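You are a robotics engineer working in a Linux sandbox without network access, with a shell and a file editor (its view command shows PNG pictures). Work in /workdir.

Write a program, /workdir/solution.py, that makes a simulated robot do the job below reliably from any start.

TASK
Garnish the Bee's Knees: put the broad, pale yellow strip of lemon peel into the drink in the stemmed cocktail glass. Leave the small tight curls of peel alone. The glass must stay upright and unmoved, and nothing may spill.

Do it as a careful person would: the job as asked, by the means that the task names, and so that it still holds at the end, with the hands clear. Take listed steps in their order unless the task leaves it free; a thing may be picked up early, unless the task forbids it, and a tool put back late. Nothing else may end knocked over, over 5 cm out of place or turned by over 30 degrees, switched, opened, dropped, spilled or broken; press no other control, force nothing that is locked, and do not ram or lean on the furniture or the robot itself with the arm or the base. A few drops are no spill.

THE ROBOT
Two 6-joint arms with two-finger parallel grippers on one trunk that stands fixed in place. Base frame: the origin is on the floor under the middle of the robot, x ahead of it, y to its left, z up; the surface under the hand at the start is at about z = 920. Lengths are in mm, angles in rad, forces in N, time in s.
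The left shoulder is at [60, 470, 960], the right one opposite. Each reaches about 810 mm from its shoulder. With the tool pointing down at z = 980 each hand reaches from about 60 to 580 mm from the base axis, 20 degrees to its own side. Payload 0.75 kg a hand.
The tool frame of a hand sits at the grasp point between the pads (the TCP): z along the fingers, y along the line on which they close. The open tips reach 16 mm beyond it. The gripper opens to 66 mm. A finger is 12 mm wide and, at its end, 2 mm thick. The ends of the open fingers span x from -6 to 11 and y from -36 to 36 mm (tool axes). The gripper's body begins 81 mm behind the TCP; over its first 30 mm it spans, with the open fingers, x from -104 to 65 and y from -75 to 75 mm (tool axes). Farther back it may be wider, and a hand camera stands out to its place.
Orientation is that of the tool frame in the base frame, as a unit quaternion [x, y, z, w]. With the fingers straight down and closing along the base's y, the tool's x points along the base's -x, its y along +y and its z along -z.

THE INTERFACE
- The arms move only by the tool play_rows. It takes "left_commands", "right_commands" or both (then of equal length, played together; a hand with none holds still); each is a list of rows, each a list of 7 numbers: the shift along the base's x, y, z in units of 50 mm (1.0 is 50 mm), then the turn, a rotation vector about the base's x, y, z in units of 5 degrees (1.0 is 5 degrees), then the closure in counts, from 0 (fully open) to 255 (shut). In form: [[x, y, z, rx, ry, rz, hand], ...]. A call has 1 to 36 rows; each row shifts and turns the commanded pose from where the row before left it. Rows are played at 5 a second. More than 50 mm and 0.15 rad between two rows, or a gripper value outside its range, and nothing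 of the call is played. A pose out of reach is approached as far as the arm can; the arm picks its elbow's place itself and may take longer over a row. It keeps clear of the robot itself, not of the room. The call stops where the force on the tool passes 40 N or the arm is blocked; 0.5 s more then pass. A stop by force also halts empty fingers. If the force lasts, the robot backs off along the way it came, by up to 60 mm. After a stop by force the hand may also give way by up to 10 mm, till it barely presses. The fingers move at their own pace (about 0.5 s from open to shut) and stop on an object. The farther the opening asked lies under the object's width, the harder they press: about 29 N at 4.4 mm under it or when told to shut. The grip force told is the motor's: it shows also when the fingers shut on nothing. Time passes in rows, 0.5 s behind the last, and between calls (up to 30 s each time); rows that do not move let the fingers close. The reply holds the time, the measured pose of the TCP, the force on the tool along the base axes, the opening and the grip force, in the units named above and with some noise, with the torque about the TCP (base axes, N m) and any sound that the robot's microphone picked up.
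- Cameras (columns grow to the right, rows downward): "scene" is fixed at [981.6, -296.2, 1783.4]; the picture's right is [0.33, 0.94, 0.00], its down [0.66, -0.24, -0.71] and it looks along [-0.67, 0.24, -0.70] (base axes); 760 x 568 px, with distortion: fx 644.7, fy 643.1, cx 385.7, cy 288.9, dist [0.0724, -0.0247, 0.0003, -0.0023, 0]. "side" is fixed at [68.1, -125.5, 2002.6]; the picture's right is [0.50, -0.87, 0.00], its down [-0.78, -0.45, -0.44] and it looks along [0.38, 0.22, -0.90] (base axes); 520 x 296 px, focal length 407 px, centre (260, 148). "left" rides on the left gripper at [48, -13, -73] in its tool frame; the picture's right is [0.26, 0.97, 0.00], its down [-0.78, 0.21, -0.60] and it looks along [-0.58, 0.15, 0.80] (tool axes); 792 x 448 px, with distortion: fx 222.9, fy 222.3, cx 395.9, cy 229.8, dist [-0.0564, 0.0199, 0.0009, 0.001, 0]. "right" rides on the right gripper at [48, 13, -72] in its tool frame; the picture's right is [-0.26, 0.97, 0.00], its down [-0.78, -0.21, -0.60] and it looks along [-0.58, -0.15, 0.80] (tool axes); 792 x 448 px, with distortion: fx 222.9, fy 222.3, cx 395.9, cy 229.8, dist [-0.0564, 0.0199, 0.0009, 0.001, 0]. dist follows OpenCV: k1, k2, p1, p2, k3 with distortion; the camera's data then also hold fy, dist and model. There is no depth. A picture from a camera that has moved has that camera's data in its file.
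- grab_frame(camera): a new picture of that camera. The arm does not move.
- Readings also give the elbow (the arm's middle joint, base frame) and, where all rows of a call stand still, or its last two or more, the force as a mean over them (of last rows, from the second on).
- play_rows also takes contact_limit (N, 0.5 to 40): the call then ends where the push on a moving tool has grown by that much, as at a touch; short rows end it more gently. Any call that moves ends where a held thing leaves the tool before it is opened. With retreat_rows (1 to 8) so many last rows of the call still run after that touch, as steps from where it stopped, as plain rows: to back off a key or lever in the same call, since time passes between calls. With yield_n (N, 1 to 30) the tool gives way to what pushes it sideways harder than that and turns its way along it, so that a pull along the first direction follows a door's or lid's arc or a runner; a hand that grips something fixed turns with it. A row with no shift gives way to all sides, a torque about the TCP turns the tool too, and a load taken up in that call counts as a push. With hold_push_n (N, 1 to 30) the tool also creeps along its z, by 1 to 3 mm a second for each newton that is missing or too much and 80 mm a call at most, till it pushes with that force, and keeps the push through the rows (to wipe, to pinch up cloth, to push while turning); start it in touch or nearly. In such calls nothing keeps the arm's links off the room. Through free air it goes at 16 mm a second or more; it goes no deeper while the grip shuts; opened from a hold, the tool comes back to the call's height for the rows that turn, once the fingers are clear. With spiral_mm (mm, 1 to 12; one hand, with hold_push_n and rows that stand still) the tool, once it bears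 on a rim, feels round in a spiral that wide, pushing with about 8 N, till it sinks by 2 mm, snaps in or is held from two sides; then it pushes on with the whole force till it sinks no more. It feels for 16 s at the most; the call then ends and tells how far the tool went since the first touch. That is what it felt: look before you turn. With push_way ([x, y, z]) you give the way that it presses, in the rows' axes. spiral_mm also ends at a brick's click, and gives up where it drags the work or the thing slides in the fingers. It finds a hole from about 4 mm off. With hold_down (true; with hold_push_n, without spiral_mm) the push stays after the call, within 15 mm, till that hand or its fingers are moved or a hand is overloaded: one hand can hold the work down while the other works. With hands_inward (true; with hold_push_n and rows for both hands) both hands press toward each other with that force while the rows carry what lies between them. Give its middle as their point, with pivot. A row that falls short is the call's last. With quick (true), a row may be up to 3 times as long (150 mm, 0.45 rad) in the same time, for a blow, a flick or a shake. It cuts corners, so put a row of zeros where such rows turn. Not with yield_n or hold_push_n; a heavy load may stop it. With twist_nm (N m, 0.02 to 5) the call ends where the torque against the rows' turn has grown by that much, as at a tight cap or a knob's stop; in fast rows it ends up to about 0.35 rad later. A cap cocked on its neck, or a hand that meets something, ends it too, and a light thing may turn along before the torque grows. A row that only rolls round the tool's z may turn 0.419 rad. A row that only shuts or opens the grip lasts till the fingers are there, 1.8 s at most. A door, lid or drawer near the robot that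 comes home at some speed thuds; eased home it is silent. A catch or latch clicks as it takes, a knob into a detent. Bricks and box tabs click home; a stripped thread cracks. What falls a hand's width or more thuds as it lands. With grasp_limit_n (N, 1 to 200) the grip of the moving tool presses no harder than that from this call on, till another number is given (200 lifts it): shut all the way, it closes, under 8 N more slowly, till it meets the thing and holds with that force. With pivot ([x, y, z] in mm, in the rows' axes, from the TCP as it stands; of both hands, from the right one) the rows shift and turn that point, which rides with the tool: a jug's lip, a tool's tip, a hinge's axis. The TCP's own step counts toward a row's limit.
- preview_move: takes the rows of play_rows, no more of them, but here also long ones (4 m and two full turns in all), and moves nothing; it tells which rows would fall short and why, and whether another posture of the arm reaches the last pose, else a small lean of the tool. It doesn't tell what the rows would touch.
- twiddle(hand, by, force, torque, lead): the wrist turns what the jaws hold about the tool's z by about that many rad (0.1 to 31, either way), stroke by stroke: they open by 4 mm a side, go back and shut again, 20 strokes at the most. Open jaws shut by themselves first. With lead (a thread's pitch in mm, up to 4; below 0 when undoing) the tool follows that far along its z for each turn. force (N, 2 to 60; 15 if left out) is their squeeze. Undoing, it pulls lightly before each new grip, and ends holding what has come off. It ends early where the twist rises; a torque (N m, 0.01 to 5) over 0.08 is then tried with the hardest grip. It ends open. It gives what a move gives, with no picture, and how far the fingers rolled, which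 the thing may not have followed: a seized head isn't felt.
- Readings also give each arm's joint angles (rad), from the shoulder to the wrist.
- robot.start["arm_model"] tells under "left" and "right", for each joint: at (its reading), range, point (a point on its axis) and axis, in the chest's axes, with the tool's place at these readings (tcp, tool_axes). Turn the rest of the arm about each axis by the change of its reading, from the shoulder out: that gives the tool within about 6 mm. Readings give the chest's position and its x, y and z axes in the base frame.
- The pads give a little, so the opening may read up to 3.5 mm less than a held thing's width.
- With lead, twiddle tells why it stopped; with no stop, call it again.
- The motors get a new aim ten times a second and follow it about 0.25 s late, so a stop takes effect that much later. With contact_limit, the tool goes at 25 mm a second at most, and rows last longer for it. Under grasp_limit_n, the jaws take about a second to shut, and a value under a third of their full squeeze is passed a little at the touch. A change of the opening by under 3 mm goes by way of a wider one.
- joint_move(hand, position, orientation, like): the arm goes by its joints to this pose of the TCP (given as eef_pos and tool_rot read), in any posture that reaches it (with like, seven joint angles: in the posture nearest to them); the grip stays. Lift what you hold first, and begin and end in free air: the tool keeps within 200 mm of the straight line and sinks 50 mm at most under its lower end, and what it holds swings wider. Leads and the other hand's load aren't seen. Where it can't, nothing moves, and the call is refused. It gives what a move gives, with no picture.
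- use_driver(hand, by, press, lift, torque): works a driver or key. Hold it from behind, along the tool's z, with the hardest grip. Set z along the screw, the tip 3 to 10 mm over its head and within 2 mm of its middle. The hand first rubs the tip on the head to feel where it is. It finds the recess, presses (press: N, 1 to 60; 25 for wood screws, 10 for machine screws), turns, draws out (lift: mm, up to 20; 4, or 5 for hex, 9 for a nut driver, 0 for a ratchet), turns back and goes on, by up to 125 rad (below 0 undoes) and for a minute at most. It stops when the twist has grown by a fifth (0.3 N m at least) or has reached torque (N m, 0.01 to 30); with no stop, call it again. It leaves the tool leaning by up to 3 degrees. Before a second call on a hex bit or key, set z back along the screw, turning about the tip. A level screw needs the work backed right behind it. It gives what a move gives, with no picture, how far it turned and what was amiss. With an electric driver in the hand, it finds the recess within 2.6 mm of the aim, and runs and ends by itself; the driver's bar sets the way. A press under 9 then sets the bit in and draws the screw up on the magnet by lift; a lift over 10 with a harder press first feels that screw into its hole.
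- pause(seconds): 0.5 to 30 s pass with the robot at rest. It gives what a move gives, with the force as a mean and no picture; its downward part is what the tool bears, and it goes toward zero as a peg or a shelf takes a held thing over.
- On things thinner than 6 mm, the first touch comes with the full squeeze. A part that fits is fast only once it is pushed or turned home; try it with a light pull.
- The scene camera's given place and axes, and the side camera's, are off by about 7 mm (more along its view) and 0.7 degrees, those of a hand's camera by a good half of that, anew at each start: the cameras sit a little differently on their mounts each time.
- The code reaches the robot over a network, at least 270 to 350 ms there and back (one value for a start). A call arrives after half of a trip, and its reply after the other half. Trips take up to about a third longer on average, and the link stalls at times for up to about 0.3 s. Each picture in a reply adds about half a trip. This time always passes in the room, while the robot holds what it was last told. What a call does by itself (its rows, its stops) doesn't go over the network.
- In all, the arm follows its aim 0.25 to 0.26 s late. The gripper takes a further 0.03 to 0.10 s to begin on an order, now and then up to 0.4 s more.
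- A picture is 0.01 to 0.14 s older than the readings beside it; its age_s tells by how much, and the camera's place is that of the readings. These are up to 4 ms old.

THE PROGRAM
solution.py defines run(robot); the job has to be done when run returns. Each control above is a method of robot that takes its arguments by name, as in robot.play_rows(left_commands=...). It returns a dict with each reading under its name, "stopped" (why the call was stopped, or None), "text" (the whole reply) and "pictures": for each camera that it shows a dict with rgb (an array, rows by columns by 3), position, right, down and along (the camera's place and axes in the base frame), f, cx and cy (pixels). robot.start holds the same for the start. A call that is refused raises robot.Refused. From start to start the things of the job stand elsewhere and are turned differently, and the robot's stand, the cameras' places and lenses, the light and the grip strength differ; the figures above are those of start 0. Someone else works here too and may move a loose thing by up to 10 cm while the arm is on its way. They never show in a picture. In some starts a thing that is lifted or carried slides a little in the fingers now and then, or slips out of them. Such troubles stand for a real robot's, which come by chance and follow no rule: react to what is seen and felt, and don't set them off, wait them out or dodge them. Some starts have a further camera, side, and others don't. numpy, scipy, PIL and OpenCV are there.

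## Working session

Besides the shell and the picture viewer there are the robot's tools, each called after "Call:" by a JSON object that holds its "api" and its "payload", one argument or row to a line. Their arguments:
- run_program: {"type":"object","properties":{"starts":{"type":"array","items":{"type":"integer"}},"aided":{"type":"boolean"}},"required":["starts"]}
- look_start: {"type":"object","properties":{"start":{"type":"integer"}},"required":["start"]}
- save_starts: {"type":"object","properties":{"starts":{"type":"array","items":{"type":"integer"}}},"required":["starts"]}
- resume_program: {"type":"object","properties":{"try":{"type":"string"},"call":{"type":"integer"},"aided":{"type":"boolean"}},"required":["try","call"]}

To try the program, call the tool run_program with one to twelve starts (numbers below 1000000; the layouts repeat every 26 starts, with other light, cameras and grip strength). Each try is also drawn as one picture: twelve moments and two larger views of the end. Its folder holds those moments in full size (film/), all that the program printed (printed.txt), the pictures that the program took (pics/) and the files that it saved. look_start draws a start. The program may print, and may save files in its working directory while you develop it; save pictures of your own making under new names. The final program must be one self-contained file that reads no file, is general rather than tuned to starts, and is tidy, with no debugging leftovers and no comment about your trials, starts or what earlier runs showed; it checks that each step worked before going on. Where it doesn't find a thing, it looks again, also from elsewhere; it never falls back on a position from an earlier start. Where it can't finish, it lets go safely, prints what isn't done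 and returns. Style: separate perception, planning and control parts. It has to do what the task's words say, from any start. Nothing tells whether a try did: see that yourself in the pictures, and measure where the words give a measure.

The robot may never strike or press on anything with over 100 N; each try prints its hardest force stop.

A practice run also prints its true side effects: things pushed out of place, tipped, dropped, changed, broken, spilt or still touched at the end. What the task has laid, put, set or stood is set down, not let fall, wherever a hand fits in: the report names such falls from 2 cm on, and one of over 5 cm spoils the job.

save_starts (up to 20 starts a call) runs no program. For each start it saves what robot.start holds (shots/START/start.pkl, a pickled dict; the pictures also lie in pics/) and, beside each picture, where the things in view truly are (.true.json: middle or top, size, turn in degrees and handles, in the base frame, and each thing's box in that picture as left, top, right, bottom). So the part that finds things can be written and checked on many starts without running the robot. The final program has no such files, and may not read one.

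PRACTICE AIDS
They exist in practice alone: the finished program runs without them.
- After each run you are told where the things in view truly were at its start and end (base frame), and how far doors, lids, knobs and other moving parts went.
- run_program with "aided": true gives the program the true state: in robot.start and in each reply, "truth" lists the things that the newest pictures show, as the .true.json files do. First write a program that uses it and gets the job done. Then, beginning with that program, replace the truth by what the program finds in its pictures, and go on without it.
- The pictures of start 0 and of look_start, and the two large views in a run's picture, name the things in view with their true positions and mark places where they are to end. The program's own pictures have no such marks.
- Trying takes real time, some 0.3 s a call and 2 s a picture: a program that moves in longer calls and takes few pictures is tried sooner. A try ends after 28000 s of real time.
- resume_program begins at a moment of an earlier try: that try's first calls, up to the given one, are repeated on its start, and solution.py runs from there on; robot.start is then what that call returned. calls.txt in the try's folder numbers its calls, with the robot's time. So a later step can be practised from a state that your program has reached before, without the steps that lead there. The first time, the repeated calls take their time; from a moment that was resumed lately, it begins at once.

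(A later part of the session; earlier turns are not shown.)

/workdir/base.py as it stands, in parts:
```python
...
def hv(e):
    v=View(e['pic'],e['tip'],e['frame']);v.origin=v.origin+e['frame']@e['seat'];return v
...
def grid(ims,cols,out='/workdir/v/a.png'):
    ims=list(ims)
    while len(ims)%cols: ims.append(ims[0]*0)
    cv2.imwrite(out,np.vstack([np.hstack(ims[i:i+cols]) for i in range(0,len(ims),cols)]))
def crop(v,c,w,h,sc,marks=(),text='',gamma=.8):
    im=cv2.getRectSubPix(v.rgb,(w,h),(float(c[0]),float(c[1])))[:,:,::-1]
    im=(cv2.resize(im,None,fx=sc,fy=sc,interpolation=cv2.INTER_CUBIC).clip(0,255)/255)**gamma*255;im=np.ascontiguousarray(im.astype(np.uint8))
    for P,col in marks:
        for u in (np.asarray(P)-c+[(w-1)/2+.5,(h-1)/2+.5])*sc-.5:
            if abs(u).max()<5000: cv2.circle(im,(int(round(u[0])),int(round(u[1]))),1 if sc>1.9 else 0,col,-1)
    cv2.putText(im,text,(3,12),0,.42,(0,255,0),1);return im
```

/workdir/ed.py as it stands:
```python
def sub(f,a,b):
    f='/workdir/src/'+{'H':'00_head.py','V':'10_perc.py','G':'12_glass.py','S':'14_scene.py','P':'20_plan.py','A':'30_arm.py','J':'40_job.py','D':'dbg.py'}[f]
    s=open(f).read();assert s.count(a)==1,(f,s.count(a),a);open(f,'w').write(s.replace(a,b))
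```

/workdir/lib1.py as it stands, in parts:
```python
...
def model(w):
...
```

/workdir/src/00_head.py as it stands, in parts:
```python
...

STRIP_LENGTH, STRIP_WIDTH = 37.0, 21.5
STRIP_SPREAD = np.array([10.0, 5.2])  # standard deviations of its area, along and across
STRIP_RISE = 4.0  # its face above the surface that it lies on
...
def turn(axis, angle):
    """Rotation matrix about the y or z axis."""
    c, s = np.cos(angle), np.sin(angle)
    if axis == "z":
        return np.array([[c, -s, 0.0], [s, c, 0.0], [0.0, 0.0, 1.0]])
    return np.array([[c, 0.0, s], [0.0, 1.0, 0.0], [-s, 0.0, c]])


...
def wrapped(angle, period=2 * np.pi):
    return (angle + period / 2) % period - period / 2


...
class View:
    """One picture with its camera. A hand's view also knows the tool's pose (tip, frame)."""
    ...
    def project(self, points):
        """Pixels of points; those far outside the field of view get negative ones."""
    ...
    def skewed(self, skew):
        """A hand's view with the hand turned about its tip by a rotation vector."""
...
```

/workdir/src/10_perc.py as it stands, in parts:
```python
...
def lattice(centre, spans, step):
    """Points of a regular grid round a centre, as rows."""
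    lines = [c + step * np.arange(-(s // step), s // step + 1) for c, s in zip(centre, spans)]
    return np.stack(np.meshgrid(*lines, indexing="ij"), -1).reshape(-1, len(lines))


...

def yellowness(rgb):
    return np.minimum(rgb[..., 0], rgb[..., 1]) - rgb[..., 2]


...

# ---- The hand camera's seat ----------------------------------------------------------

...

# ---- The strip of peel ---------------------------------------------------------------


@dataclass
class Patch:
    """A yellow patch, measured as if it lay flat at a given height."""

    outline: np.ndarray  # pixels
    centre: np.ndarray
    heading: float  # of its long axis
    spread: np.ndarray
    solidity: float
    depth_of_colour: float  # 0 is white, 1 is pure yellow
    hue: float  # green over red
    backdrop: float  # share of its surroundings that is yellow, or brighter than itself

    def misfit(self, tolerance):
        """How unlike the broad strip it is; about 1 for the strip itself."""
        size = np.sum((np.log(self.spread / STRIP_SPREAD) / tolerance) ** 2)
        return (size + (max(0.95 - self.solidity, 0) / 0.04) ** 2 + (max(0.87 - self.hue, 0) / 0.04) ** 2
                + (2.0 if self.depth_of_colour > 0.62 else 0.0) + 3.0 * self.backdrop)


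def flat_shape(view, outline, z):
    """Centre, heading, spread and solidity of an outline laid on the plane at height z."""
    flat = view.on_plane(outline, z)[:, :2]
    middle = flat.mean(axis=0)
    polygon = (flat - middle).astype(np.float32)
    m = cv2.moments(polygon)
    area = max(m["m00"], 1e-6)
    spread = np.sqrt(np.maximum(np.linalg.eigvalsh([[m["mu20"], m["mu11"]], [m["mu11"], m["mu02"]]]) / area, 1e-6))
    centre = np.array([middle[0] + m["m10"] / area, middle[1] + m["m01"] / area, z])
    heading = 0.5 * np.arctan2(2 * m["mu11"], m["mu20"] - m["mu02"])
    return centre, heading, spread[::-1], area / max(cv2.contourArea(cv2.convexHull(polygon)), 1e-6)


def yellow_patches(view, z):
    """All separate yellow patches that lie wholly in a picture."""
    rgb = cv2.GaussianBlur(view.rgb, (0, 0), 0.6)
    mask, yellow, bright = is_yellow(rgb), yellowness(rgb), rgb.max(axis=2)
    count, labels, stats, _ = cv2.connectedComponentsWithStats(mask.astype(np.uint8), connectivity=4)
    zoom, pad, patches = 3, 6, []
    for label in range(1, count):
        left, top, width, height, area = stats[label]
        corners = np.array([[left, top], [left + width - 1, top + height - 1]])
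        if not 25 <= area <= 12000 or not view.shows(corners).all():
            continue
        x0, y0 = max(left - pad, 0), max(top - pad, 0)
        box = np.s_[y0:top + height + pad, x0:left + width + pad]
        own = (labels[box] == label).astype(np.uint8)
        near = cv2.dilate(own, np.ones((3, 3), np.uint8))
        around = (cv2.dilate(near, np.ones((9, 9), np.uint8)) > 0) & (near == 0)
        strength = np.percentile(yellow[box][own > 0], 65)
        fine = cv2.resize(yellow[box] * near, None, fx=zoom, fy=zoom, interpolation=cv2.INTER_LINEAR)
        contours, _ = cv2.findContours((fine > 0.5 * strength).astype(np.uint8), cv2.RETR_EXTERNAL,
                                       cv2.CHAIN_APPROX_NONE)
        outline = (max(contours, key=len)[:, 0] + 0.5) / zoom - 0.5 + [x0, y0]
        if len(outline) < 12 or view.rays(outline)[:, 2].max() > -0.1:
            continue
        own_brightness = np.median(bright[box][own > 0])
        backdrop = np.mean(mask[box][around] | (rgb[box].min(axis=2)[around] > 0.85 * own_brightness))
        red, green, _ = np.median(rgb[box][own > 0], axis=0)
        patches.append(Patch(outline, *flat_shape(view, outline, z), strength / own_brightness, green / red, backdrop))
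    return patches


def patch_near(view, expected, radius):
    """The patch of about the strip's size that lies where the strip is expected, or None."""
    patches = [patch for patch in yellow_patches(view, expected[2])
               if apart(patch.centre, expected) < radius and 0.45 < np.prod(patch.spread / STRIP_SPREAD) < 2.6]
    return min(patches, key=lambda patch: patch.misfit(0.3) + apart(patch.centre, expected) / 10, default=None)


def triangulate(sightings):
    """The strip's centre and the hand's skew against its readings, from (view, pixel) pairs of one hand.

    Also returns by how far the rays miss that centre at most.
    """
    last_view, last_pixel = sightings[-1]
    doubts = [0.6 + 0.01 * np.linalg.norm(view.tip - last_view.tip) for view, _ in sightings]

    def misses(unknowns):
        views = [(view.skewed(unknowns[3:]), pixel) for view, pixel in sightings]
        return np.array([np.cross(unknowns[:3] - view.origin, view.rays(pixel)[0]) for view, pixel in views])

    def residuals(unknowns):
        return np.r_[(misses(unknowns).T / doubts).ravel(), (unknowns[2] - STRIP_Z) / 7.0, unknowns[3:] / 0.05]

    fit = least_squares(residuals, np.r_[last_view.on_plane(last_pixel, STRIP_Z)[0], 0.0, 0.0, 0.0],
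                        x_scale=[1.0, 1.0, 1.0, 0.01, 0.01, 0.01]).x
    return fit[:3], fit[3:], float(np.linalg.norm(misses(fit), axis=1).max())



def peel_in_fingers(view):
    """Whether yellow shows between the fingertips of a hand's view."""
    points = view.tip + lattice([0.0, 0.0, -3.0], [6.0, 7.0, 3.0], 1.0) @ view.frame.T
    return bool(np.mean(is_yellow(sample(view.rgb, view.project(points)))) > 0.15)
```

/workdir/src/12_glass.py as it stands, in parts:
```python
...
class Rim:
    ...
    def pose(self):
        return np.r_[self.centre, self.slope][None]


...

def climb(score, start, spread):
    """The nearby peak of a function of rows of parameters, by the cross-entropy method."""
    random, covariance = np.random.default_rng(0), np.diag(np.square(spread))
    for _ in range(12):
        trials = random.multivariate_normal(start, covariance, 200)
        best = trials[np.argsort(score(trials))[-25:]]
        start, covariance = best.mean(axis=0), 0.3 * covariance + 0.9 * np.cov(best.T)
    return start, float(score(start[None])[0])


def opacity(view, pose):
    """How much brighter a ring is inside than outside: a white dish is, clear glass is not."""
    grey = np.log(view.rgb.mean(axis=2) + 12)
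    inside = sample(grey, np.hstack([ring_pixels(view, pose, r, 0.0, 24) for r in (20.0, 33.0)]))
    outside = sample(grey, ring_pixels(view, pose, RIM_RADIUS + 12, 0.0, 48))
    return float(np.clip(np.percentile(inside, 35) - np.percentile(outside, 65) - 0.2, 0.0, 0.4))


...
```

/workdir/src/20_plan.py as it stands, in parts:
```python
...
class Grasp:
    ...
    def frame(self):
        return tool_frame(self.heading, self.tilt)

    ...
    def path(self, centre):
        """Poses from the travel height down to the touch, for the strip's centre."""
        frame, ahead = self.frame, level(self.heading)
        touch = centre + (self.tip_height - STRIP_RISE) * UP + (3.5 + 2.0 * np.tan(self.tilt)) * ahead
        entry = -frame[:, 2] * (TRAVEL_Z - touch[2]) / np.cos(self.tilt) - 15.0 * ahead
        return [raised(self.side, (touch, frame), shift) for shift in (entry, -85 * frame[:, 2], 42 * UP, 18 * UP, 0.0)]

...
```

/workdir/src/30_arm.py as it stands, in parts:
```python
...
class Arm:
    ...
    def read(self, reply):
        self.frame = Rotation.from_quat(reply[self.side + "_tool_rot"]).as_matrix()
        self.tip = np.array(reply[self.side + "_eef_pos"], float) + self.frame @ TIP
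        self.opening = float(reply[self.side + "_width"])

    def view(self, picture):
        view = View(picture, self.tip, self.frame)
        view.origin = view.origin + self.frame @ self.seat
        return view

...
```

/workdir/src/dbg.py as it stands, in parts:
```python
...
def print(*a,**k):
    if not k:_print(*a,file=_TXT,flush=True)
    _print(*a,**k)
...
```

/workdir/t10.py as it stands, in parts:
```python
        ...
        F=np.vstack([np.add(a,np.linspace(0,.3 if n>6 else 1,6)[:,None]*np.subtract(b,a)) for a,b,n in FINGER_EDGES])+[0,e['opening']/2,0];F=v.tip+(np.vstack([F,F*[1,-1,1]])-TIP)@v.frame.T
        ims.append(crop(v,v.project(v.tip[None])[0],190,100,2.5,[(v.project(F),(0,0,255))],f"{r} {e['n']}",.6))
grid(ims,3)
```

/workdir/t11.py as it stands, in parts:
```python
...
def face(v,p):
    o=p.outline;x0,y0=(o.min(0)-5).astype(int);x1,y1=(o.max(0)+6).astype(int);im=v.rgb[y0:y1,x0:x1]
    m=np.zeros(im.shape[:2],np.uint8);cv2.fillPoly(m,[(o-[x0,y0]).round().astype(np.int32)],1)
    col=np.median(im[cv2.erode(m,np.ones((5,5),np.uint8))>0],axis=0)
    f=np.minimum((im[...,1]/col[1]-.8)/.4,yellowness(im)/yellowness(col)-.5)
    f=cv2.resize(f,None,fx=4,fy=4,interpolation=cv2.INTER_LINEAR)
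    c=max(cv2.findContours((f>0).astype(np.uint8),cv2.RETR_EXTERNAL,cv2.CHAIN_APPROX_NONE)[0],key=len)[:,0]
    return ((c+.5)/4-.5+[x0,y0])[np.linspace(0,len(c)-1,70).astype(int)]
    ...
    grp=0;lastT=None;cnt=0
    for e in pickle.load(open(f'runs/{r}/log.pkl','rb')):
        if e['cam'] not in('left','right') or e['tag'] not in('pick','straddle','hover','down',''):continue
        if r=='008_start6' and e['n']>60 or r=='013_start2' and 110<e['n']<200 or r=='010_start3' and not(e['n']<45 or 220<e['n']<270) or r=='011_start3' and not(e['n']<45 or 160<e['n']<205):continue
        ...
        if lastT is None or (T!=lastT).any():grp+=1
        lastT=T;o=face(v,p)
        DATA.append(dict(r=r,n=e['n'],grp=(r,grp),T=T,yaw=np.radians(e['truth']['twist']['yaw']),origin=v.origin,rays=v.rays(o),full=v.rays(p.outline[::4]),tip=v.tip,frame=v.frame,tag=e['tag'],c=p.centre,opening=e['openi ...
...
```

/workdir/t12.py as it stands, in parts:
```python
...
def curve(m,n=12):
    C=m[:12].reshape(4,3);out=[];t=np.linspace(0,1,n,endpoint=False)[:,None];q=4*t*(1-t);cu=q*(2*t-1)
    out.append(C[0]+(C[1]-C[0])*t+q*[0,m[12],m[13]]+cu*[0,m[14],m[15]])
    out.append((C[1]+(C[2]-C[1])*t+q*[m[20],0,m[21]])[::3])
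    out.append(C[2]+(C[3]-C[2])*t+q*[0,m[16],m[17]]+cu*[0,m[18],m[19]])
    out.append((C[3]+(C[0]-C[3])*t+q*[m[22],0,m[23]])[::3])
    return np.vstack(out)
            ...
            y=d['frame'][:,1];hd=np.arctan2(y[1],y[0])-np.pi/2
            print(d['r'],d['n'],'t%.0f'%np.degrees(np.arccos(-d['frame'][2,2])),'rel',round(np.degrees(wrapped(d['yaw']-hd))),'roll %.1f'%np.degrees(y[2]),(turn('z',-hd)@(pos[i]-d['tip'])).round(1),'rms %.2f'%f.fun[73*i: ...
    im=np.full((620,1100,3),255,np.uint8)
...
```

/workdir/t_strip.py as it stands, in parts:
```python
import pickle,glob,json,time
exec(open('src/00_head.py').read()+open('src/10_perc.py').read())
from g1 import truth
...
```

```bash
cd /workdir && python3 - <<'E'
from ed import *
s=open('src/10_perc.py').read()
a=s.index('def triangulate');b=s.index('def peel_in_fingers')
s=s[:a]+'''@dataclass
class Sighting:
    """The strip's pose, from the outline of its face in one picture."""

    centre: np.ndarray
    heading: float
    miss: float  # mean distance of the outline from the model's


def face_rays(view, patch):
    """Rays to the edge of a patch's evenly coloured face, which leaves out the darker cut edges."""
    corner = np.maximum(patch.outline.min(axis=0) - 4, 0).astype(int)
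    right, bottom = (patch.outline.max(axis=0) + 5).astype(int)
    rgb = view.rgb[corner[1]:bottom, corner[0]:right]
    inside = cv2.fillPoly(np.zeros(rgb.shape[:2], np.uint8), [(patch.outline - corner).round().astype(np.int32)], 1)
    colour = np.median(rgb[inside > 0], axis=0)
    likeness = np.minimum(2.5 * rgb[..., 1] / colour[1] - 2.0, yellowness(rgb) / yellowness(colour) - 0.5)
    outline = zero_contour(likeness) + corner
    return view.rays(outline[np.linspace(0, len(outline) - 1, 70).astype(int)])


def sight_strip(view, expected, radius):
    """Fit the strip's shape to the patch near its expected place; its apparent size tells how far off it is."""
    patch = patch_near(view, expected, radius)
    if not patch:
        return None
    rays, distance = face_rays(view, patch), np.linalg.norm(patch.centre - view.origin)
    along = (patch.centre - view.origin) / distance
    sideways = np.cross(along, view.axes[1]) / np.linalg.norm(np.cross(along, view.axes[1]))

    def flattened(directions):
        return distance * directions @ np.c_[sideways, np.cross(along, sideways)] / (directions @ along)[:, None]

    def misses(pose, edge):
        corners = flattened(pose[:3] + edge @ turn("z", pose[3]).T - view.origin)
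        sides, offsets = np.roll(corners, -1, axis=0) - corners, flattened(rays)[:, None] - corners
        shares = np.clip(np.sum(offsets * sides, axis=2) / np.sum(sides**2, axis=1), 0.0, 1.0)
        gaps = np.linalg.norm(offsets - shares[..., None] * sides, axis=2)
        outside = sides[:, 0] * offsets[..., 1] - sides[:, 1] * offsets[..., 0]
        nearest = np.arange(len(rays)), gaps.argmin(axis=1)
        return np.r_[gaps[nearest] * np.sign(outside[nearest]), 0.02 * (pose[2] - expected[2])]

    fit = min((least_squares(misses, np.r_[patch.centre, patch.heading + half_turn], loss="cauchy", f_scale=0.25,
                             x_scale=[1.0, 1.0, 1.0, 0.05], max_nfev=40, args=(STRIP_EDGE * [1, 1, side_up],))
               for half_turn in (0.0, np.pi) for side_up in (1, -1)), key=lambda fit: fit.cost)
    return Sighting(fit.x[:3], fit.x[3], float(np.mean(np.abs(fit.fun))))


'''+s[b:]
s=s.replace('''        fine = cv2.resize(yellow[box] * near, None, fx=zoom, fy=zoom, interpolation=cv2.INTER_LINEAR)
        contours, _ = cv2.findContours((fine > 0.5 * strength).astype(np.uint8), cv2.RETR_EXTERNAL,
                                       cv2.CHAIN_APPROX_NONE)
        outline = (max(contours, key=len)[:, 0] + 0.5) / zoom - 0.5 + [x0, y0]
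''','''        outline = zero_contour(yellow[box] * near - 0.5 * strength, 3) + [x0, y0]
''').replace("zoom, pad, patches = 3, 6, []","pad, patches = 6, []")
s=s.replace('''def yellowness(rgb)''','''def zero_contour(image, zoom=4):
    """The longest outline of an image's positive regions, in fractions of pixels."""
    fine = cv2.resize(image, None, fx=zoom, fy=zoom, interpolation=cv2.INTER_LINEAR)
    contours, _ = cv2.findContours((fine > 0).astype(np.uint8), cv2.RETR_EXTERNAL, cv2.CHAIN_APPROX_NONE)
    return (max(contours, key=len, default=np.zeros((1, 1, 2)))[:, 0] + 0.5) / zoom - 0.5


def climb(score, start, spread):
    """The nearby peak of a function of rows of parameters, by the cross-entropy method."""
    random, covariance = np.random.default_rng(0), np.diag(np.square(spread))
    for _ in range(12):
        trials = random.multivariate_normal(start, covariance, 200)
        best = trials[np.argsort(score(trials))[-25:]]
        start, covariance = best.mean(axis=0), 0.3 * covariance + 0.9 * np.cov(best.T)
    return start, float(score(start[None])[0])


def yellowness(rgb)''')
s=s.replace("# ---- The hand camera's seat ----------------------------------------------------------","# ---- The cameras' true poses ---------------------------------------------------------")
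s=s.replace('''# ---- The strip of peel ---''','''def squaring_turn(view, room, guess, doubts):
    """The rotation vector that lines a view's straight edges up best with the three axes of the room."""
    grey = np.sqrt(255 * view.rgb.mean(axis=2)).astype(np.uint8)
    ends = cv2.createLineSegmentDetector().detect(grey)[0]
    ends = np.zeros((0, 2, 2)) if ends is None else ends.reshape(-1, 2, 2)
    lengths = np.linalg.norm(ends[:, 0] - ends[:, 1], axis=1)
    ends, lengths = ends[lengths > 14], lengths[lengths > 14]
    if not len(ends):
        return guess
    first, second = view.rays(ends[:, 0]), view.rays(ends[:, 1])
    planes, middles = (v / np.linalg.norm(v, axis=1, keepdims=True) for v in (np.cross(first, second), first + second))

    def score(turns, slack=0.005):
        axes = Rotation.from_rotvec(-turns).as_matrix() @ room
        slants = np.min(np.abs(planes @ axes) / np.sqrt(1.02 - (middles @ axes) ** 2), axis=2)
        support = np.exp(-0.5 * (slants / np.hypot(slack, 0.25 / lengths)) ** 2) @ np.minimum(lengths, 80.0)
        return support - 25.0 * np.sum(((turns - guess) / doubts) ** 2, axis=1)

    turns = lattice(guess, 2.5 * doubts, 0.02)
    return climb(score, turns[score(turns, 0.015).argmax()], [0.01] * 3)[0]


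def room_axes(view):
    """The room's axes in the base frame, from a fixed camera's view."""
    return turn("z", -squaring_turn(view, np.eye(3), np.zeros(3), np.array([0.012, 0.012, 0.3]))[2])


# ---- The strip of peel ---''')
open('src/10_perc.py','w').write(s)
s=open('src/12_glass.py').read()
a=s.index('def climb');b=s.index('def opacity');open('src/12_glass.py','w').write(s[:a]+s[b:])
sub('H','''STRIP_LENGTH, STRIP_WIDTH = 37.0, 21.5
''','''# The edge of the strip's face, along one half and back along the other: it is barrel-shaped and curls up a little.
HALF_EDGE = np.array([[-19.1, 0.0, -0.5], [-18.9, 3.0, -0.3], [-18.4, 5.7, 0.35], [-15.3, 7.45, 0.25],
                      [-12.2, 8.8, 0.05], [-9.1, 9.75, -0.2], [-6.0, 10.35, -0.5], [-3.0, 10.6, -0.75],
                      [0.1, 10.6, -0.95], [3.2, 10.3, -1.0], [6.25, 9.8, -0.9], [9.3, 9.05, -0.6], [12.4, 8.1, -0.05],
                      [15.5, 7.0, 0.8], [18.6, 5.7, 2.0], [18.2, 3.0, 1.55], [18.1, 0.0, 1.4]])
STRIP_EDGE = np.vstack([HALF_EDGE, HALF_EDGE[-2:0:-1] * [1, -1, 1]])
STRIP_LENGTH, STRIP_WIDTH = 37.0, 21.2
''')
E
python3 - <<'E'
from t12 import *
K=curve(np.load('/tmp/model.npy'));print(K[:17].round(2).tolist())
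for s in range(13):
    P=pickle.load(open(f'shots/{s}/start.pkl','rb'))['pictures'];t0=time.time()
    print(s,[round(np.degrees(np.arcsin(room_axes(View(P[c]))[1,0])),1) for c in('scene','side')],[np.degrees(squaring_turn(View(P[c]),np.eye(3),np.zeros(3),np.full(3,.055))).round(1) for c in('left','right')],round(time.time()-t0,1))
E
```

```text
[[-18.37, -5.7, 0.3], [-15.29, -7.46, 0.18], [-12.21, -8.8, -0.03], [-9.13, -9.76, -0.3], [-6.05, -10.36, -0.58], [-2.97, -10.63, -0.82], [0.11, -10.6, -0.99], [3.19, -10.3, -1.04], [6.28, -9.75, -0.92], [9.36, -9.0, -0.61], [12.44, -8.05, -0.04], [15.52, -6.95, 0.81], [18.6, -5.72, 2.0], [18.22, -2.87, 1.54], [18.09, -0.01, 1.38], [18.21, 2.85, 1.52], [18.57, 5.71, 1.96]]
0 [np.float64(-0.1), np.float64(-0.2)] [array([ 2.6, -5.6,  2.2]), array([-0.4,  0.1,  3.4])] 0.4
1 [np.float64(0.4), np.float64(-0.1)] [array([2.3, 1.7, 2.2]), array([-1.2, -0.9, -2.4])] 0.3
2 [np.float64(0.0), np.float64(-0.3)] [array([1.5, 1.6, 2.3]), array([ 0.7, -4. ,  3.9])] 0.4
3 [np.float64(0.1), np.float64(0.3)] [array([-2.2,  0.5, -0.1]), array([-1.4, -1.5, -1.3])] 0.3
4 [np.float64(-0.3), np.float64(-0.4)] [array([2.9, 0.2, 0.3]), array([ 2.6, -0.8,  2.1])] 0.3
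5 [np.float64(0.2), np.float64(-0.0)] [array([ 1.4, -1.2,  1. ]), array([-0.2, -0. ,  0.3])] 0.3
6 [np.float64(-0.5), np.float64(0.1)] [array([-1.2,  0.9, -3.5]), array([1.7, 2.7, 1.1])] 0.3
7 [np.float64(0.1), np.float64(0.1)] [array([ 0.9, -0.9, -1.7]), array([-4. ,  0.5,  0.9])] 0.3
8 [np.float64(0.1), np.float64(-0.3)] [array([-3.4,  1.8,  0.3]), array([-1.4, -1. , -0.1])] 0.3
9 [np.float64(-0.3), np.float64(0.2)] [array([ 0.9, -4.6, -0.1]), array([ 2.2, -0.5,  0.3])] 0.3
10 [np.float64(-0.4), np.float64(0.1)] [array([-1.9,  1.2, -0.1]), array([-0.3, -0.7,  1.6])] 0.3
11 [np.float64(0.0), np.float64(0.0)] [array([ 0.2, -0.4, -0.1]), array([ 1.7, -2.1,  1. ])] 0.3
12 [np.float64(0.1), np.float64(0.2)] [array([-1.4,  2.5,  0.7]), array([-2.4,  0.6,  1.6])] 0.3
```

```bash
cd /workdir && cat > t13.py <<'E'
from base import *
for r in sys.argv[1:]:
    ST={};L=pickle.load(open(f'runs/{r}/log.pkl','rb'));worst=[];far=[]
    for e in L:
        if e['cam'] not in('left','right'):continue
        v=hv(e);sk,tip,fr=ST.get(e['cam'],(np.zeros(3),np.zeros(3),np.eye(3)))
        ch=np.linalg.norm(v.tip-tip)/300+np.linalg.norm(v.frame-fr)
        s2=squaring_turn(v,np.eye(3),sk,np.full(3,.005+.05*min(ch,1)));ST[e['cam']]=(s2,v.tip,v.frame)
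        worst.append((round(np.degrees(np.linalg.norm(s2-sk))/(.3+3*min(ch,1)),1),e['n'],round(np.degrees(np.linalg.norm(s2-sk)),1)))
        v=v.skewed(s2)
        if e['tag'] in('pick','straddle') and 'twist' in e['truth']:
            T=np.array(e['truth']['twist']['centre'],float);s=sight_strip(v,T,50)
            if not s: print(e['n'],None);continue
            y=v.frame[:,1];hd=np.arctan2(y[1],y[0])-np.pi/2;t=np.arccos(-v.frame[2,2]);Rz=turn('z',-hd)
            dh=np.degrees(wrapped(s.heading-np.radians(e['truth']['twist']['yaw'])))
            if e['tag']=='pick': far.append('%s %.2f %.0f'%(str((Rz@(s.centre-T)).round().astype(int)).replace('  ',' '),s.miss,dh))
            else:
                if far:print(r,'|'.join(far[-4:]));far=[]
                print('     down',e['n'],'t%.0f'%np.degrees(t),'roll %.1f'%np.degrees(y[2]),(Rz@(s.centre-T)).round(1),'meas',(Rz@(s.centre-v.tip))[:2].round(1),'gap %.1f'%(v.tip[2]-s.centre[2]+4.1-4.9*np.sin(t)+.6*np.cos(t)),'%.2f'%s.miss,round(dh))
    print(r,sorted(worst)[::-1][:4])
E
python3 t13.py 013_start2 013_start12 008_start8 008_start6 007_start0 2>&1 | sed -E 's/np.float64//g; s/ +/ /g; s/\[ /[/g'
```

```text
013_start2 [4 1 1] 0.17 1|[-1 2 5] 0.10 1|[-1 2 6] 0.07 0|[-2 3 6] 0.08 0
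 down 24 t40 roll -2.3 [-0.5 3.1 4.6] meas [-6.8 -1.9] gap 3.2 0.26 0
 down 31 t41 roll -1.9 [-1.7 3. 5. ] meas [-0.1 0. ] gap 2.6 0.09 1
013_start2 [1 -4 1] 0.12 0|[-3 -2 3] 0.07 -0|[-3 -2 4] 0.06 -0|[-3 -1 4] 0.07 -0
 down 62 t45 roll -1.4 [-0.8 -0.3 2.8] meas [-4.8 1.1] gap 2.8 0.18 -1
 down 69 t44 roll -1.4 [-2. -1.1 3.3] meas [-0.5 0.5] gap 2.3 0.09 -1
013_start2 [6 -1 -1] 0.17 0|[-1 0 5] 0.09 0|[-2 0 6] 0.07 0|[-2 1 6] 0.09 0
 down 99 t45 roll -1.8 [-0.4 2.1 4.6] meas [-7. -0.6] gap 3.1 0.30 0
 down 107 t45 roll -2.1 [-1.4 1.9 5. ] meas [0.6 -0.5] gap 3.0 0.09 0
013_start2 [4 -4 -4] 0.14 -1|[-3 -3 1] 0.08 -1|[-3 -2 3] 0.07 -0|[-3 -2 3] 0.06 -0
 down 138 t49 roll -0.5 [-1.7 -1.7 2.7] meas [-6.7 0.3] gap 1.9 0.08 0
 down 146 t49 roll -0.1 [-2. -2. 2.7] meas [1. 2.6] gap 1.7 0.08 -1
013_start2 [6 2 0] 0.12 -1|[-2 2 6] 0.09 -0|[-2 1 6] 0.08 0|[-2 1 7] 0.09 -0
 down 177 t50 roll -0.4 [-0.5 2.2 5.2] meas [-8.2 1.1] gap 2.0 0.13 -1
 down 185 t50 roll -0.7 [-1.6 2. 5.7] meas [-3.6 1.5] gap 2.0 0.09 0
013_start2 [-2 -2 -7] 0.12 -0|[-4 0 -5] 0.06 -0|[-5 -1 -5] 0.05 -0|[-6 -1 -5] 0.06 -0
 down 228 t37 roll -1.9 [-6. -0.8 -5.2] meas [-2.8 -1.8] gap 0.6 0.05 0
013_start2 [((1.8), 210, (5.8)), ((1.0), 238, (3.1)), ((0.8), 6, (2.5)), ((0.7), 167, (0.5))]
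013_start12 [0 -4 2] 0.12 0|[-1 -4 5] 0.06 0|[-1 -4 5] 0.06 0|[-2 -5 5] 0.08 0
 down 24 t20 roll -0.6 [-1.7 -5.1 4.4] meas [-7.8 -2. ] gap 0.5 0.12 0
013_start12 [2 0 -1] 0.14 -1|[-2 -1 1] 0.09 -0|[-1 -2 2] 0.07 -0|[-2 -2 2] 0.06 -0
 down 69 t30 roll -0.5 [-1.9 -3.1 1.2] meas [-4.4 -0.5] gap 1.0 0.06 0
013_start12 [((1.4), 7, (4.5)), ((1.1), 51, (3.5)), ((0.8), 64, (0.6)), ((0.8), 31, (2.0))]
008_start8 [0 -2 -4] 0.14 -0|[-1 -4 -3] 0.10 -1|[-2 -4 -2] 0.06 -1|[-2 -4 -2] 0.07 -1
 down 24 t45 roll 0.1 [-1.7 -3.6 -2.1] meas [-8.4 -1. ] gap 0.0 0.05 -1
 down 30 t45 roll -0.0 [-1.7 -4. -2.1] meas [-6. 0.3] gap 0.9 0.07 -1
008_start8 [1 -2 -5] 0.15 -0|[-1 -3 -3] 0.11 0|[-2 -3 -2] 0.06 0|[-2 -3 -2] 0.06 0
 down 61 t45 roll 0.1 [1. -4.3 -3. ] meas [-2.6 -1.3] gap 0.8 0.25 1
008_start8 [0 -4 -6] 0.12 0|[-1 -4 -4] 0.10 -0|[-2 -4 -2] 0.07 -0|[-2 -4 -3] 0.10 -0
 down 97 t45 roll 0.1 [-1.1 -4.4 -3. ] meas [-6.5 1.1] gap -0.0 0.06 0
008_start8 [((1.3), 97, (0.7)), ((0.9), 92, (0.6)), ((0.5), 30, (0.2)), ((0.5), 6, (1.7))]
008_start6 [2 -2 -8] 0.11 -0|[0 -4 -6] 0.07 -0|[-1 -4 -5] 0.06 0|[-1 -4 -5] 0.06 -0
 down 25 t36 roll 1.0 [-0.4 -4.5 -5.6] meas [-1. 0.5] gap 1.6 0.06 -1
008_start6 [2 -3 -10] 0.09 0|[-1 -5 -6] 0.09 -0|[-1 -5 -5] 0.06 0|[-1 -5 -5] 0.05 0
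 down 56 t40 roll 0.5 [-0.9 -5.3 -4.7] meas [-1.6 -1.2] gap 0.8 0.05 0
008_start6 [7 -6 12] 0.14 1|[1 -6 4] 0.11 -0|[0 -7 5] 0.10 -1|[0 -8 4] 0.06 -0
 down 88 t47 roll 1.0 [1.9 -8.5 2.8] meas [-6.3 2. ] gap 1.6 0.18 2
 down 95 t47 roll 1.5 [-0.1 -7.8 3.4] meas [-3.1 1.6] gap 1.5 0.09 0
 down 100 t47 roll 1.9 [-0.5 -7.9 3.8] meas [-2.5 2.8] gap 1.5 0.08 0
008_start6 [-25 0 22] 0.89 177|[-41 0 25] 1.00 15|[-19 -3 16] 0.93 11|[-26 -4 15] 0.98 13
 down 132 t46 roll 1.7 [-34.4 -15.2 11.4] meas [-39.2 -7. ] gap -11.0 0.90 -2
 down 141 t46 roll 1.4 [-29. -10.6 10.2] meas [-39.7 -3. ] gap -10.0 0.70 170
008_start6 [7 -1 -1] 0.14 1|[2 -5 1] 0.08 -1|[0 -6 1] 0.06 -0|[1 -7 1] 0.06 -0
 down 186 t46 roll 1.8 [1. -7.8 0.4] meas [-2.6 1.7] gap 1.5 0.09 0
008_start6 [((1.9), 126, (1.3)), ((1.8), 141, (0.7)), ((1.2), 69, (4.1)), ((1.2), 7, (3.9))]
007_start0 [-10 -2 5] 0.14 -0|[-9 -2 3] 0.09 -0|[-10 -1 3] 0.08 -0|[-9 -1 5] 0.09 0
 down 24 t20 roll -0.6 [-9.1 -0.4 4.7] meas [0.9 -0.8] gap 0.1 0.08 0
007_start0 [((1.6), 6, (5.2)), ((1.1), 68, (3.7)), ((1.1), 56, (3.5)), ((1.1), 39, (3.7))]
```

```bash
cd /workdir && cat > t14.py <<'E'
from base import *
ims=[]
for a in sys.argv[1:]:
    r,ns=a.split(':');ns=list(map(int,ns.split(',')))
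    for e in pickle.load(open(f'runs/{r}/log.pkl','rb')):
        if e['cam'] not in('left','right') or e['n'] not in ns:continue
        v=hv(e);v=v.skewed(squaring_turn(v,np.eye(3),np.zeros(3),np.full(3,.05)));T=np.array(e['truth']['twist']['centre'],float);s=sight_strip(v,T,50);p=patch_near(v,T,50)
        if not s: print(e['n'],'none');continue
        print(r,e['n'],(s.centre-T).round(1),round(s.miss,2))
        ims.append(crop(v,v.project(s.centre[None])[0],140,80,3.4,[(v.project(v.origin+100*face_rays(v,p)),(0,0,255)),(v.project(s.centre+STRIP_EDGE@turn('z',s.heading).T),(255,0,0))],f"{r} {e['n']}",.6))
grid(ims,3)
E
python3 t14.py 008_start8:61 013_start2:24,99,177,6 008_start6:88,126,132 013_start12:24
```

```text
008_start8 61 [ 3.2 -3.  -2.9] 0.23
013_start2 6 [ 3.9 -1.5  0.9] 0.17
013_start2 24 [1.6 2.8 4.6] 0.26
013_start2 99 [0.6 2.1 4.6] 0.3
013_start2 177 [0.8 2.1 5.2] 0.13
008_start6 88 [ 1.4 -8.4  2.7] 0.12
008_start6 126 [-15.1  -0.2   8.2] 0.81
008_start6 132 [-42.5  18.   13.9] 1.04
013_start12 24 [ 3.2 -4.4  4.4] 0.12
```

View /workdir/v/a.png

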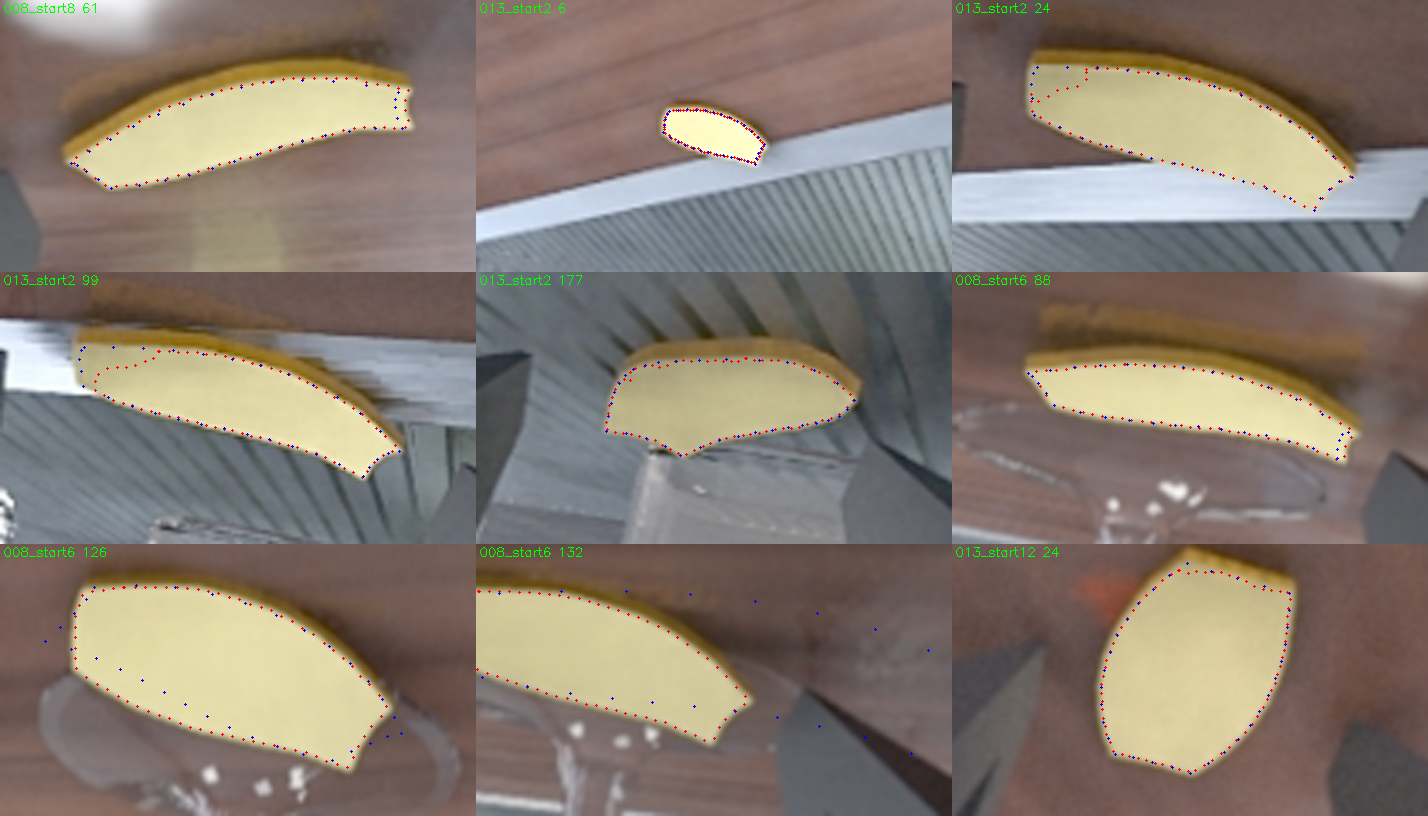

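```bash
cd /workdir && python3 - <<'E'
from ed import *
sub('V','''    likeness = np.minimum(2.5 * rgb[..., 1] / colour[1] - 2.0, yellowness(rgb) / yellowness(colour) - 0.5)
    outline = zero_contour(likeness) + corner
''','''    paleness = (rgb[..., 2] - (colour[2] / colour[1] - 0.16) * rgb[..., 1]) / (0.32 * colour[1])
    outline = zero_contour(np.minimum(paleness, yellowness(rgb) / yellowness(colour) - 0.5)) + corner
''')
sub('V',"evenly coloured face, which leaves out the darker cut edges","face, which leaves out the deeper yellow of its cut sides")
sub('V','''        corners = flattened(pose[:3] + edge @ turn("z", pose[3]).T - view.origin)
''','''        attitude = turn("z", pose[3]) @ Rotation.from_rotvec([*pose[4:], 0.0]).as_matrix()
        corners = flattened(pose[:3] + edge @ attitude.T - view.origin)
''')
sub('V',"0.02 * (pose[2] - expected[2])]","0.02 * (pose[2] - expected[2]), 50.0 * pose[4:]]")
sub('V','''    fit = min((least_squares(misses, np.r_[patch.centre, patch.heading + half_turn], loss="cauchy", f_scale=0.25,
                             x_scale=[1.0, 1.0, 1.0, 0.05], max_nfev=40, args=(STRIP_EDGE * [1, 1, side_up],))
               for half_turn in (0.0, np.pi) for side_up in (1, -1)), key=lambda fit: fit.cost)
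    return Sighting(fit.x[:3], fit.x[3], float(np.mean(np.abs(fit.fun))))
''','''    def fitted(heading, side_up):
        pose = np.r_[patch.centre, heading, 0.0, 0.0]
        for slack in (1.0, 0.2):
            fit = least_squares(misses, pose, loss="soft_l1", f_scale=slack, x_scale=[1.0] * 3 + [0.05] * 3,
                                max_nfev=30, args=(STRIP_EDGE * [1, 1, side_up],))
            pose = fit.x
        return Sighting(pose[:3], pose[3], float(np.mean(np.abs(fit.fun[:len(rays)]))))

    best = min((fitted(patch.heading + half_turn, side_up) for half_turn in (0.0, np.pi) for side_up in (1, -1)),
               key=lambda sighting: sighting.miss)
    return best if best.miss < 0.45 else Sighting(patch.centre, patch.heading, best.miss)
''')
s=open('t11.py').read().replace("o=face(v,p)","o=v.project(v.origin+100*face_rays(v,p))");open('t11.py','w').write(s)
E
python3 t11.py; python3 t12.py | head -1; python3 t13.py 013_start2 008_start8 008_start6 2>&1 | sed -E 's/np.float64//g; s/ +/ /g; s/\[ /[/g'
```

```text
66
[[-18.6, -6.1, 2.0], [-12.4, -9.1, 1.7], [-6.1, -10.7, 1.2], [0.1, -10.9, 0.7], [6.3, -10.1, 0.8], [12.5, -8.4, 1.5], [18.8, -6.1, 3.4], [18.8, 0.0, 3.3], [18.9, 6.2, 3.2], [12.6, 8.5, 1.4], [6.4, 10.2, 0.6], [0.1, 11.0, 0.6], [-6.2, 10.7, 1.0], [-12.4, 9.1, 1.6], [-18.7, 6.1, 1.8], [-19.5, -0.0, 1.0]]
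013_start2 [-6 1 10] 0.16 3|[-3 2 7] 0.11 2|[-2 1 7] 0.08 1|[-3 3 6] 0.08 1
 down 24 t40 roll -2.3 [-1.9 2.9 5.2] meas [-8.2 -2.2] gap 2.5 0.08 1
 down 31 t41 roll -1.9 [-2.8 2.8 5.4] meas [-1.2 -0.2] gap 2.2 0.08 1
013_start2 [-11 -5 9] 0.15 0|[-6 -3 4] 0.11 -0|[-4 -2 5] 0.07 -0|[-4 -1 5] 0.08 -0
 down 62 t45 roll -1.4 [-3.3 -1.1 3.8] meas [-7.3 0.4] gap 1.8 0.09 0
 down 69 t44 roll -1.4 [-3.3 -1.3 3.7] meas [-1.7 0.3] gap 1.9 0.10 -1
013_start2 [-1 -1 3] 0.19 0|[-3 0 6] 0.11 -0|[-2 0 6] 0.08 0|[-2 1 6] 0.10 -0
 down 99 t45 roll -1.8 [-2.1 1.8 5.2] meas [-8.7 -0.9] gap 2.4 0.09 0
 down 107 t45 roll -2.1 [-2.9 1.9 5.5] meas [-1. -0.6] gap 2.4 0.08 -1
013_start2 [-8 -4 3] 0.16 0|[-7 -4 3] 0.11 0|[-4 -2 4] 0.06 -0|[-4 -2 4] 0.09 -0
 down 138 t49 roll -0.5 [-3.4 -2.1 3.2] meas [-8.4 -0.1] gap 1.4 0.08 0
 down 146 t49 roll -0.1 [-4. -2.4 3.2] meas [-0.9 2.1] gap 1.1 0.08 0
013_start2 [-8 1 9] 0.16 1|[-5 1 7] 0.14 0|[-3 1 7] 0.12 0|[-3 1 7] 0.10 0
 down 177 t50 roll -0.4 [-3.6 1.8 6.1] meas [-11.4 0.7] gap 1.2 0.27 0
 down 185 t50 roll -0.7 [-3.6 1.8 6.2] meas [-5.7 1.2] gap 1.5 0.08 0
013_start2 [-18 0 10] 0.11 179|[-13 1 2] 0.08 -1|[-8 -1 -2] 0.06 -1|[-8 -1 -3] 0.06 -1
 down 228 t37 roll -1.9 [-7.6 -0.6 -4.4] meas [-4.4 -1.6] gap -0.2 0.05 -1
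013_start2 [((1.8), 210, (5.8)), ((1.0), 238, (3.1)), ((0.8), 6, (2.5)), ((0.7), 167, (0.5))]
008_start8 [-16 -2 8] 0.16 -1|[-7 -3 1] 0.11 -1|[-3 -3 -1] 0.10 -1|[-3 -3 -1] 0.07 -1
 down 24 t45 roll 0.1 [-3.2 -3.4 -1.4] meas [-9.9 -0.8] gap -0.7 0.06 -1
 down 30 t45 roll -0.0 [-3.4 -3.8 -1.2] meas [-7.8 0.5] gap 0.1 0.06 0
008_start8 [-15 -1 7] 0.15 -1|[-7 -3 1] 0.10 -1|[-3 -3 -1] 0.09 -0|[-3 -3 -1] 0.06 -0
 down 61 t45 roll 0.1 [-3.3 -3.3 -1.4] meas [-6.9 -0.3] gap -0.8 0.05 0
008_start8 [-15 -3 5] 0.15 1|[-8 -4 0] 0.11 0|[-4 -4 -1] 0.07 -0|[-3 -4 -1] 0.09 -0
 down 97 t45 roll 0.1 [-2.9 -4.2 -2.2] meas [-8.4 1.3] gap -0.8 0.08 0
008_start8 [((1.3), 97, (0.7)), ((0.9), 92, (0.6)), ((0.5), 30, (0.2)), ((0.5), 6, (1.7))]
008_start6 [-8 -3 3] 0.11 -180|[-8 -5 0] 0.07 0|[-4 -4 -2] 0.05 1|[-4 -4 -3] 0.06 -0
 down 25 t36 roll 1.0 [-1.8 -4.7 -5.2] meas [-2.4 0.3] gap 1.1 0.05 0
008_start6 [-13 -4 5] 0.12 180|[-9 -6 -1] 0.10 -0|[-5 -6 -2] 0.06 1|[-4 -5 -3] 0.06 1
 down 56 t40 roll 0.5 [-2.7 -5.3 -4.1] meas [-3.4 -1.2] gap 0.2 0.06 0
008_start6 [-4 -6 19] 0.21 0|[-3 -7 7] 0.10 0|[-2 -7 6] 0.06 0|[-2 -8 5] 0.07 -0
 down 88 t47 roll 1.0 [-2.4 -8.4 4.1] meas [-10.6 2.1] gap 0.2 0.08 0
 down 95 t47 roll 1.5 [-2.7 -8.2 4.2] meas [-5.8 1.2] gap 0.7 0.07 -1
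 down 100 t47 roll 1.9 [-2.9 -8.2 4.5] meas [-4.9 2.5] gap 0.7 0.07 0
008_start6 [-8 -1 10] 0.16 1|[-6 -5 5] 0.14 2|[-3 -5 4] 0.14 3|[-4 -7 3] 0.15 2
 down 132 t46 roll 1.7 [-3.1 -7.5 1.8] meas [-7.9 0.7] gap -1.4 0.08 8
 down 141 t46 roll 1.4 [-2.7 -7.2 1.5] meas [-13.5 0.4] gap -1.3 0.09 7
008_start6 [-12 -1 12] 0.15 1|[-4 -5 4] 0.14 -0|[-2 -6 3] 0.06 -1|[-2 -7 2] 0.09 -0
 down 186 t46 roll 1.8 [-1.8 -8. 1.3] meas [-5.4 1.5] gap 0.6 0.08 -1
008_start6 [((1.9), 126, (1.3)), ((1.8), 141, (0.7)), ((1.2), 69, (4.1)), ((1.2), 7, (3.9))]
```

```bash
cd /workdir && cat > t15.py <<'E'
from base import *
import base,os
if not os.path.exists('/tmp/views.pkl'):
  V=[]
  for r in ('007_start0','008_start6','008_start8','013_start2','013_start12'):
    for e in pickle.load(open(f'runs/{r}/log.pkl','rb')):
        if e['cam'] in('left','right') and e['tag'] in('pick','straddle'):
            v=hv(e);v=v.skewed(squaring_turn(v,np.eye(3),np.zeros(3),np.full(3,.05)));V.append((r,e['n'],e['tag'],v.__dict__,np.array(e['truth']['twist']['centre'],float)))
  pickle.dump(V,open('/tmp/views.pkl','wb'))
V=pickle.load(open('/tmp/views.pkl','rb'))
def mk(g,a,b,c):
  def fr(view,patch):
    corner = np.maximum(patch.outline.min(axis=0) - 4, 0).astype(int)
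    right, bottom = (patch.outline.max(axis=0) + 5).astype(int)
    rgb = view.rgb[corner[1]:bottom, corner[0]:right]**g
    inside = cv2.fillPoly(np.zeros(rgb.shape[:2], np.uint8), [(patch.outline - corner).round().astype(np.int32)], 1)
    colour = np.median(rgb[inside > 0], axis=0)
    pal = (rgb[..., 2] - (colour[2] / colour[1] *c) * rgb[..., 1]) / (0.32 * colour[1])
    f=np.minimum(np.minimum(pal, yellowness(rgb) / yellowness(colour) - b),2*(rgb[...,1]/colour[1]-a))
    outline = zero_contour(f) + corner
    return view.rays(outline[np.linspace(0, len(outline) - 1, 70).astype(int)])
  return fr
def ev(par):
    base.face_rays=mk(*par);G={}
    for r,n,tag,d,T in V:
        v=View.__new__(View);v.__dict__=d;s=sight_strip(v,T,50);G.setdefault((r,tuple(T)),[]).append((s.centre,v.origin,s.miss))
    out=[]
    for k,g in G.items():
        ref=np.median([x[0] for x in g[2:]],0);e=[(c-ref)@(ref-o)/np.linalg.norm(ref-o) for c,o,m in g];out.append((e[0],e[1],np.abs(e[2:]).max(),max(x[2] for x in g[2:])))
    out=np.array(out);return par,out[:,0].round().astype(int).tolist(),out[:,1].mean().round(1),out[:,2].max().round(1),out[:,2].mean().round(2),out[:,3].max().round(2),out[:,3].mean().round(3)
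if __name__=='__main__':
    from multiprocessing import Pool
    for o in Pool(6).map(ev,[(1,.8,.5,0),(1,.72,.5,.77),(1,.75,.5,.77),(2.2,.5,.5,.6),(2.2,.45,.5,.7),(2.2,.55,.4,.6)]):print(*o)
E
nproc; time python3 t15.py
```

```text
2
(1, 0.8, 0.5, 0) [-1, 3, 5, 4, 5, 3, 0, 3, 5, 4, 6, 8, 9, 4, 3, 4] 0.3 5.8 1.36 0.27 0.113
(1, 0.72, 0.5, 0.77) [-1, -1, -1, 0, 1, -2, -2, -1, 2, 2, 6, 3, 5, -3, -2, 0] -0.6 1.4 0.79 0.15 0.088
(1, 0.75, 0.5, 0.77) [0, 0, 1, 1, 3, 1, -1, 0, 3, 2, 6, 5, 8, -1, 0, 2] -0.3 2.4 0.87 0.19 0.092
(2.2, 0.5, 0.5, 0.6) [-3, 2, 4, 3, 4, 3, -1, 2, 4, 2, 7, 6, 6, 1, 1, 2] -0.0 2.0 0.87 0.17 0.09
(2.2, 0.45, 0.5, 0.7) [-3, 1, 2, 1, 4, 1, -1, 1, 4, 1, 6, 5, 6, -1, 0, 1] -0.2 2.0 0.79 0.15 0.086
(2.2, 0.55, 0.4, 0.6) [-12, 1, 2, 1, 2, 1, -1, -1, 2, 1, 1, 3, 5, 1, 1, 3] -0.2 3.7 0.87 0.22 0.101
real	1m8.413s
user	2m8.331s
sys	0m1.936s
```

```bash
cd /workdir && python3 - <<'E'
from ed import *
sub('V','''    paleness = (rgb[..., 2] - (colour[2] / colour[1] - 0.16) * rgb[..., 1]) / (0.32 * colour[1])
    outline = zero_contour(np.minimum(paleness, yellowness(rgb) / yellowness(colour) - 0.5)) + corner
''','''    pale = (rgb[..., 2] - 0.77 * colour[2] / colour[1] * rgb[..., 1]) / (0.32 * colour[1])
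    bright, yellow = 2.0 * (rgb[..., 1] / colour[1] - 0.72), yellowness(rgb) / yellowness(colour) - 0.5
    outline = zero_contour(np.min([pale, bright, yellow], axis=0)) + corner
''')
E
python3 t11.py; python3 t12.py | tail -n +2; python3 - <<'E'
from t12 import *
K=curve(np.load('/tmp/model.npy'));print(K.mean(0).round(2))
K=K-[0,0,K[:,2].mean()]
H=(K[:13]*[1,-1,1]+K[28:15:-1])/2;print(H.round(2).tolist());print(K[[13,14,15,29,30,31]].round(2).tolist())
E
```

```text
66
007_start0 24 t20 rel -2 roll -0.6 [ 2.6 -0.5 -0.3] rms 0.13
008_start8 24 t45 rel 91 roll 0.1 [-11.   -0.9   0.6] rms 0.16
008_start8 30 t45 rel 91 roll -0.0 [-8.6  0.5 -0.2] rms 0.16
008_start8 61 t45 rel 91 roll 0.1 [-7.8 -0.5  0.7] rms 0.15
008_start8 97 t45 rel -12 roll 0.1 [-8.9  1.3  0.8] rms 0.14
013_start2 24 t40 rel 88 roll -2.3 [-3.2 -1.4 -5.3] rms 0.41
013_start2 31 t41 rel 88 roll -2.0 [ 4.4  0.4 -5. ] rms 0.29
013_start2 62 t45 rel 90 roll -1.4 [-3.   0.9 -4. ] rms 0.20
013_start2 69 t44 rel 90 roll -1.4 [ 2.7  0.9 -4.1] rms 0.21
013_start2 99 t45 rel 89 roll -1.8 [-2.6 -0.  -5.5] rms 0.36
013_start2 107 t45 rel 90 roll -2.1 [ 5.9  0.  -5.6] rms 0.33
013_start12 24 t20 rel 178 roll -0.6 [-6.  -1.7 -0.8] rms 0.12
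013_start12 69 t30 rel -2 roll -0.5 [-3.2 -0.6 -1.1] rms 0.13
011_start3 20 t20 rel -89 roll -0.4 [-4.  -1.3  1.6] rms 0.14
011_start3 41 t20 rel -90 roll 0.0 [-6.4 -1.1  1.4] rms 0.13
011_start3 181 t39 rel -91 roll -0.1 [-5.6 -1.4 -0.2] rms 0.13
011_start3 203 t39 rel -90 roll -0.2 [-8.9 -2.2  0.8] rms 0.15
010_start3 19 t14 rel 180 roll -0.2 [-3.9 -0.   1. ] rms 0.11
[0.01 0.03 1.51]
[[-18.47, 5.97, 0.32], [-15.37, 7.64, 0.19], [-12.28, 8.92, -0.01], [-9.19, 9.85, -0.25], [-6.09, 10.44, -0.5], [-3.0, 10.72, -0.72], [0.09, 10.71, -0.87], [3.19, 10.44, -0.91], [6.28, 9.92, -0.81], [9.37, 9.19, -0.53], [12.47, 8.26, -0.04], [15.56, 7.16, 0.71], [18.65, 5.91, 1.75]]
[[18.55, -2.95, 1.71], [18.52, 0.01, 1.61], [18.55, 2.97, 1.58], [-19.14, 3.01, -0.46], [-19.39, 0.02, -0.69], [-19.17, -2.96, -0.41]]
```

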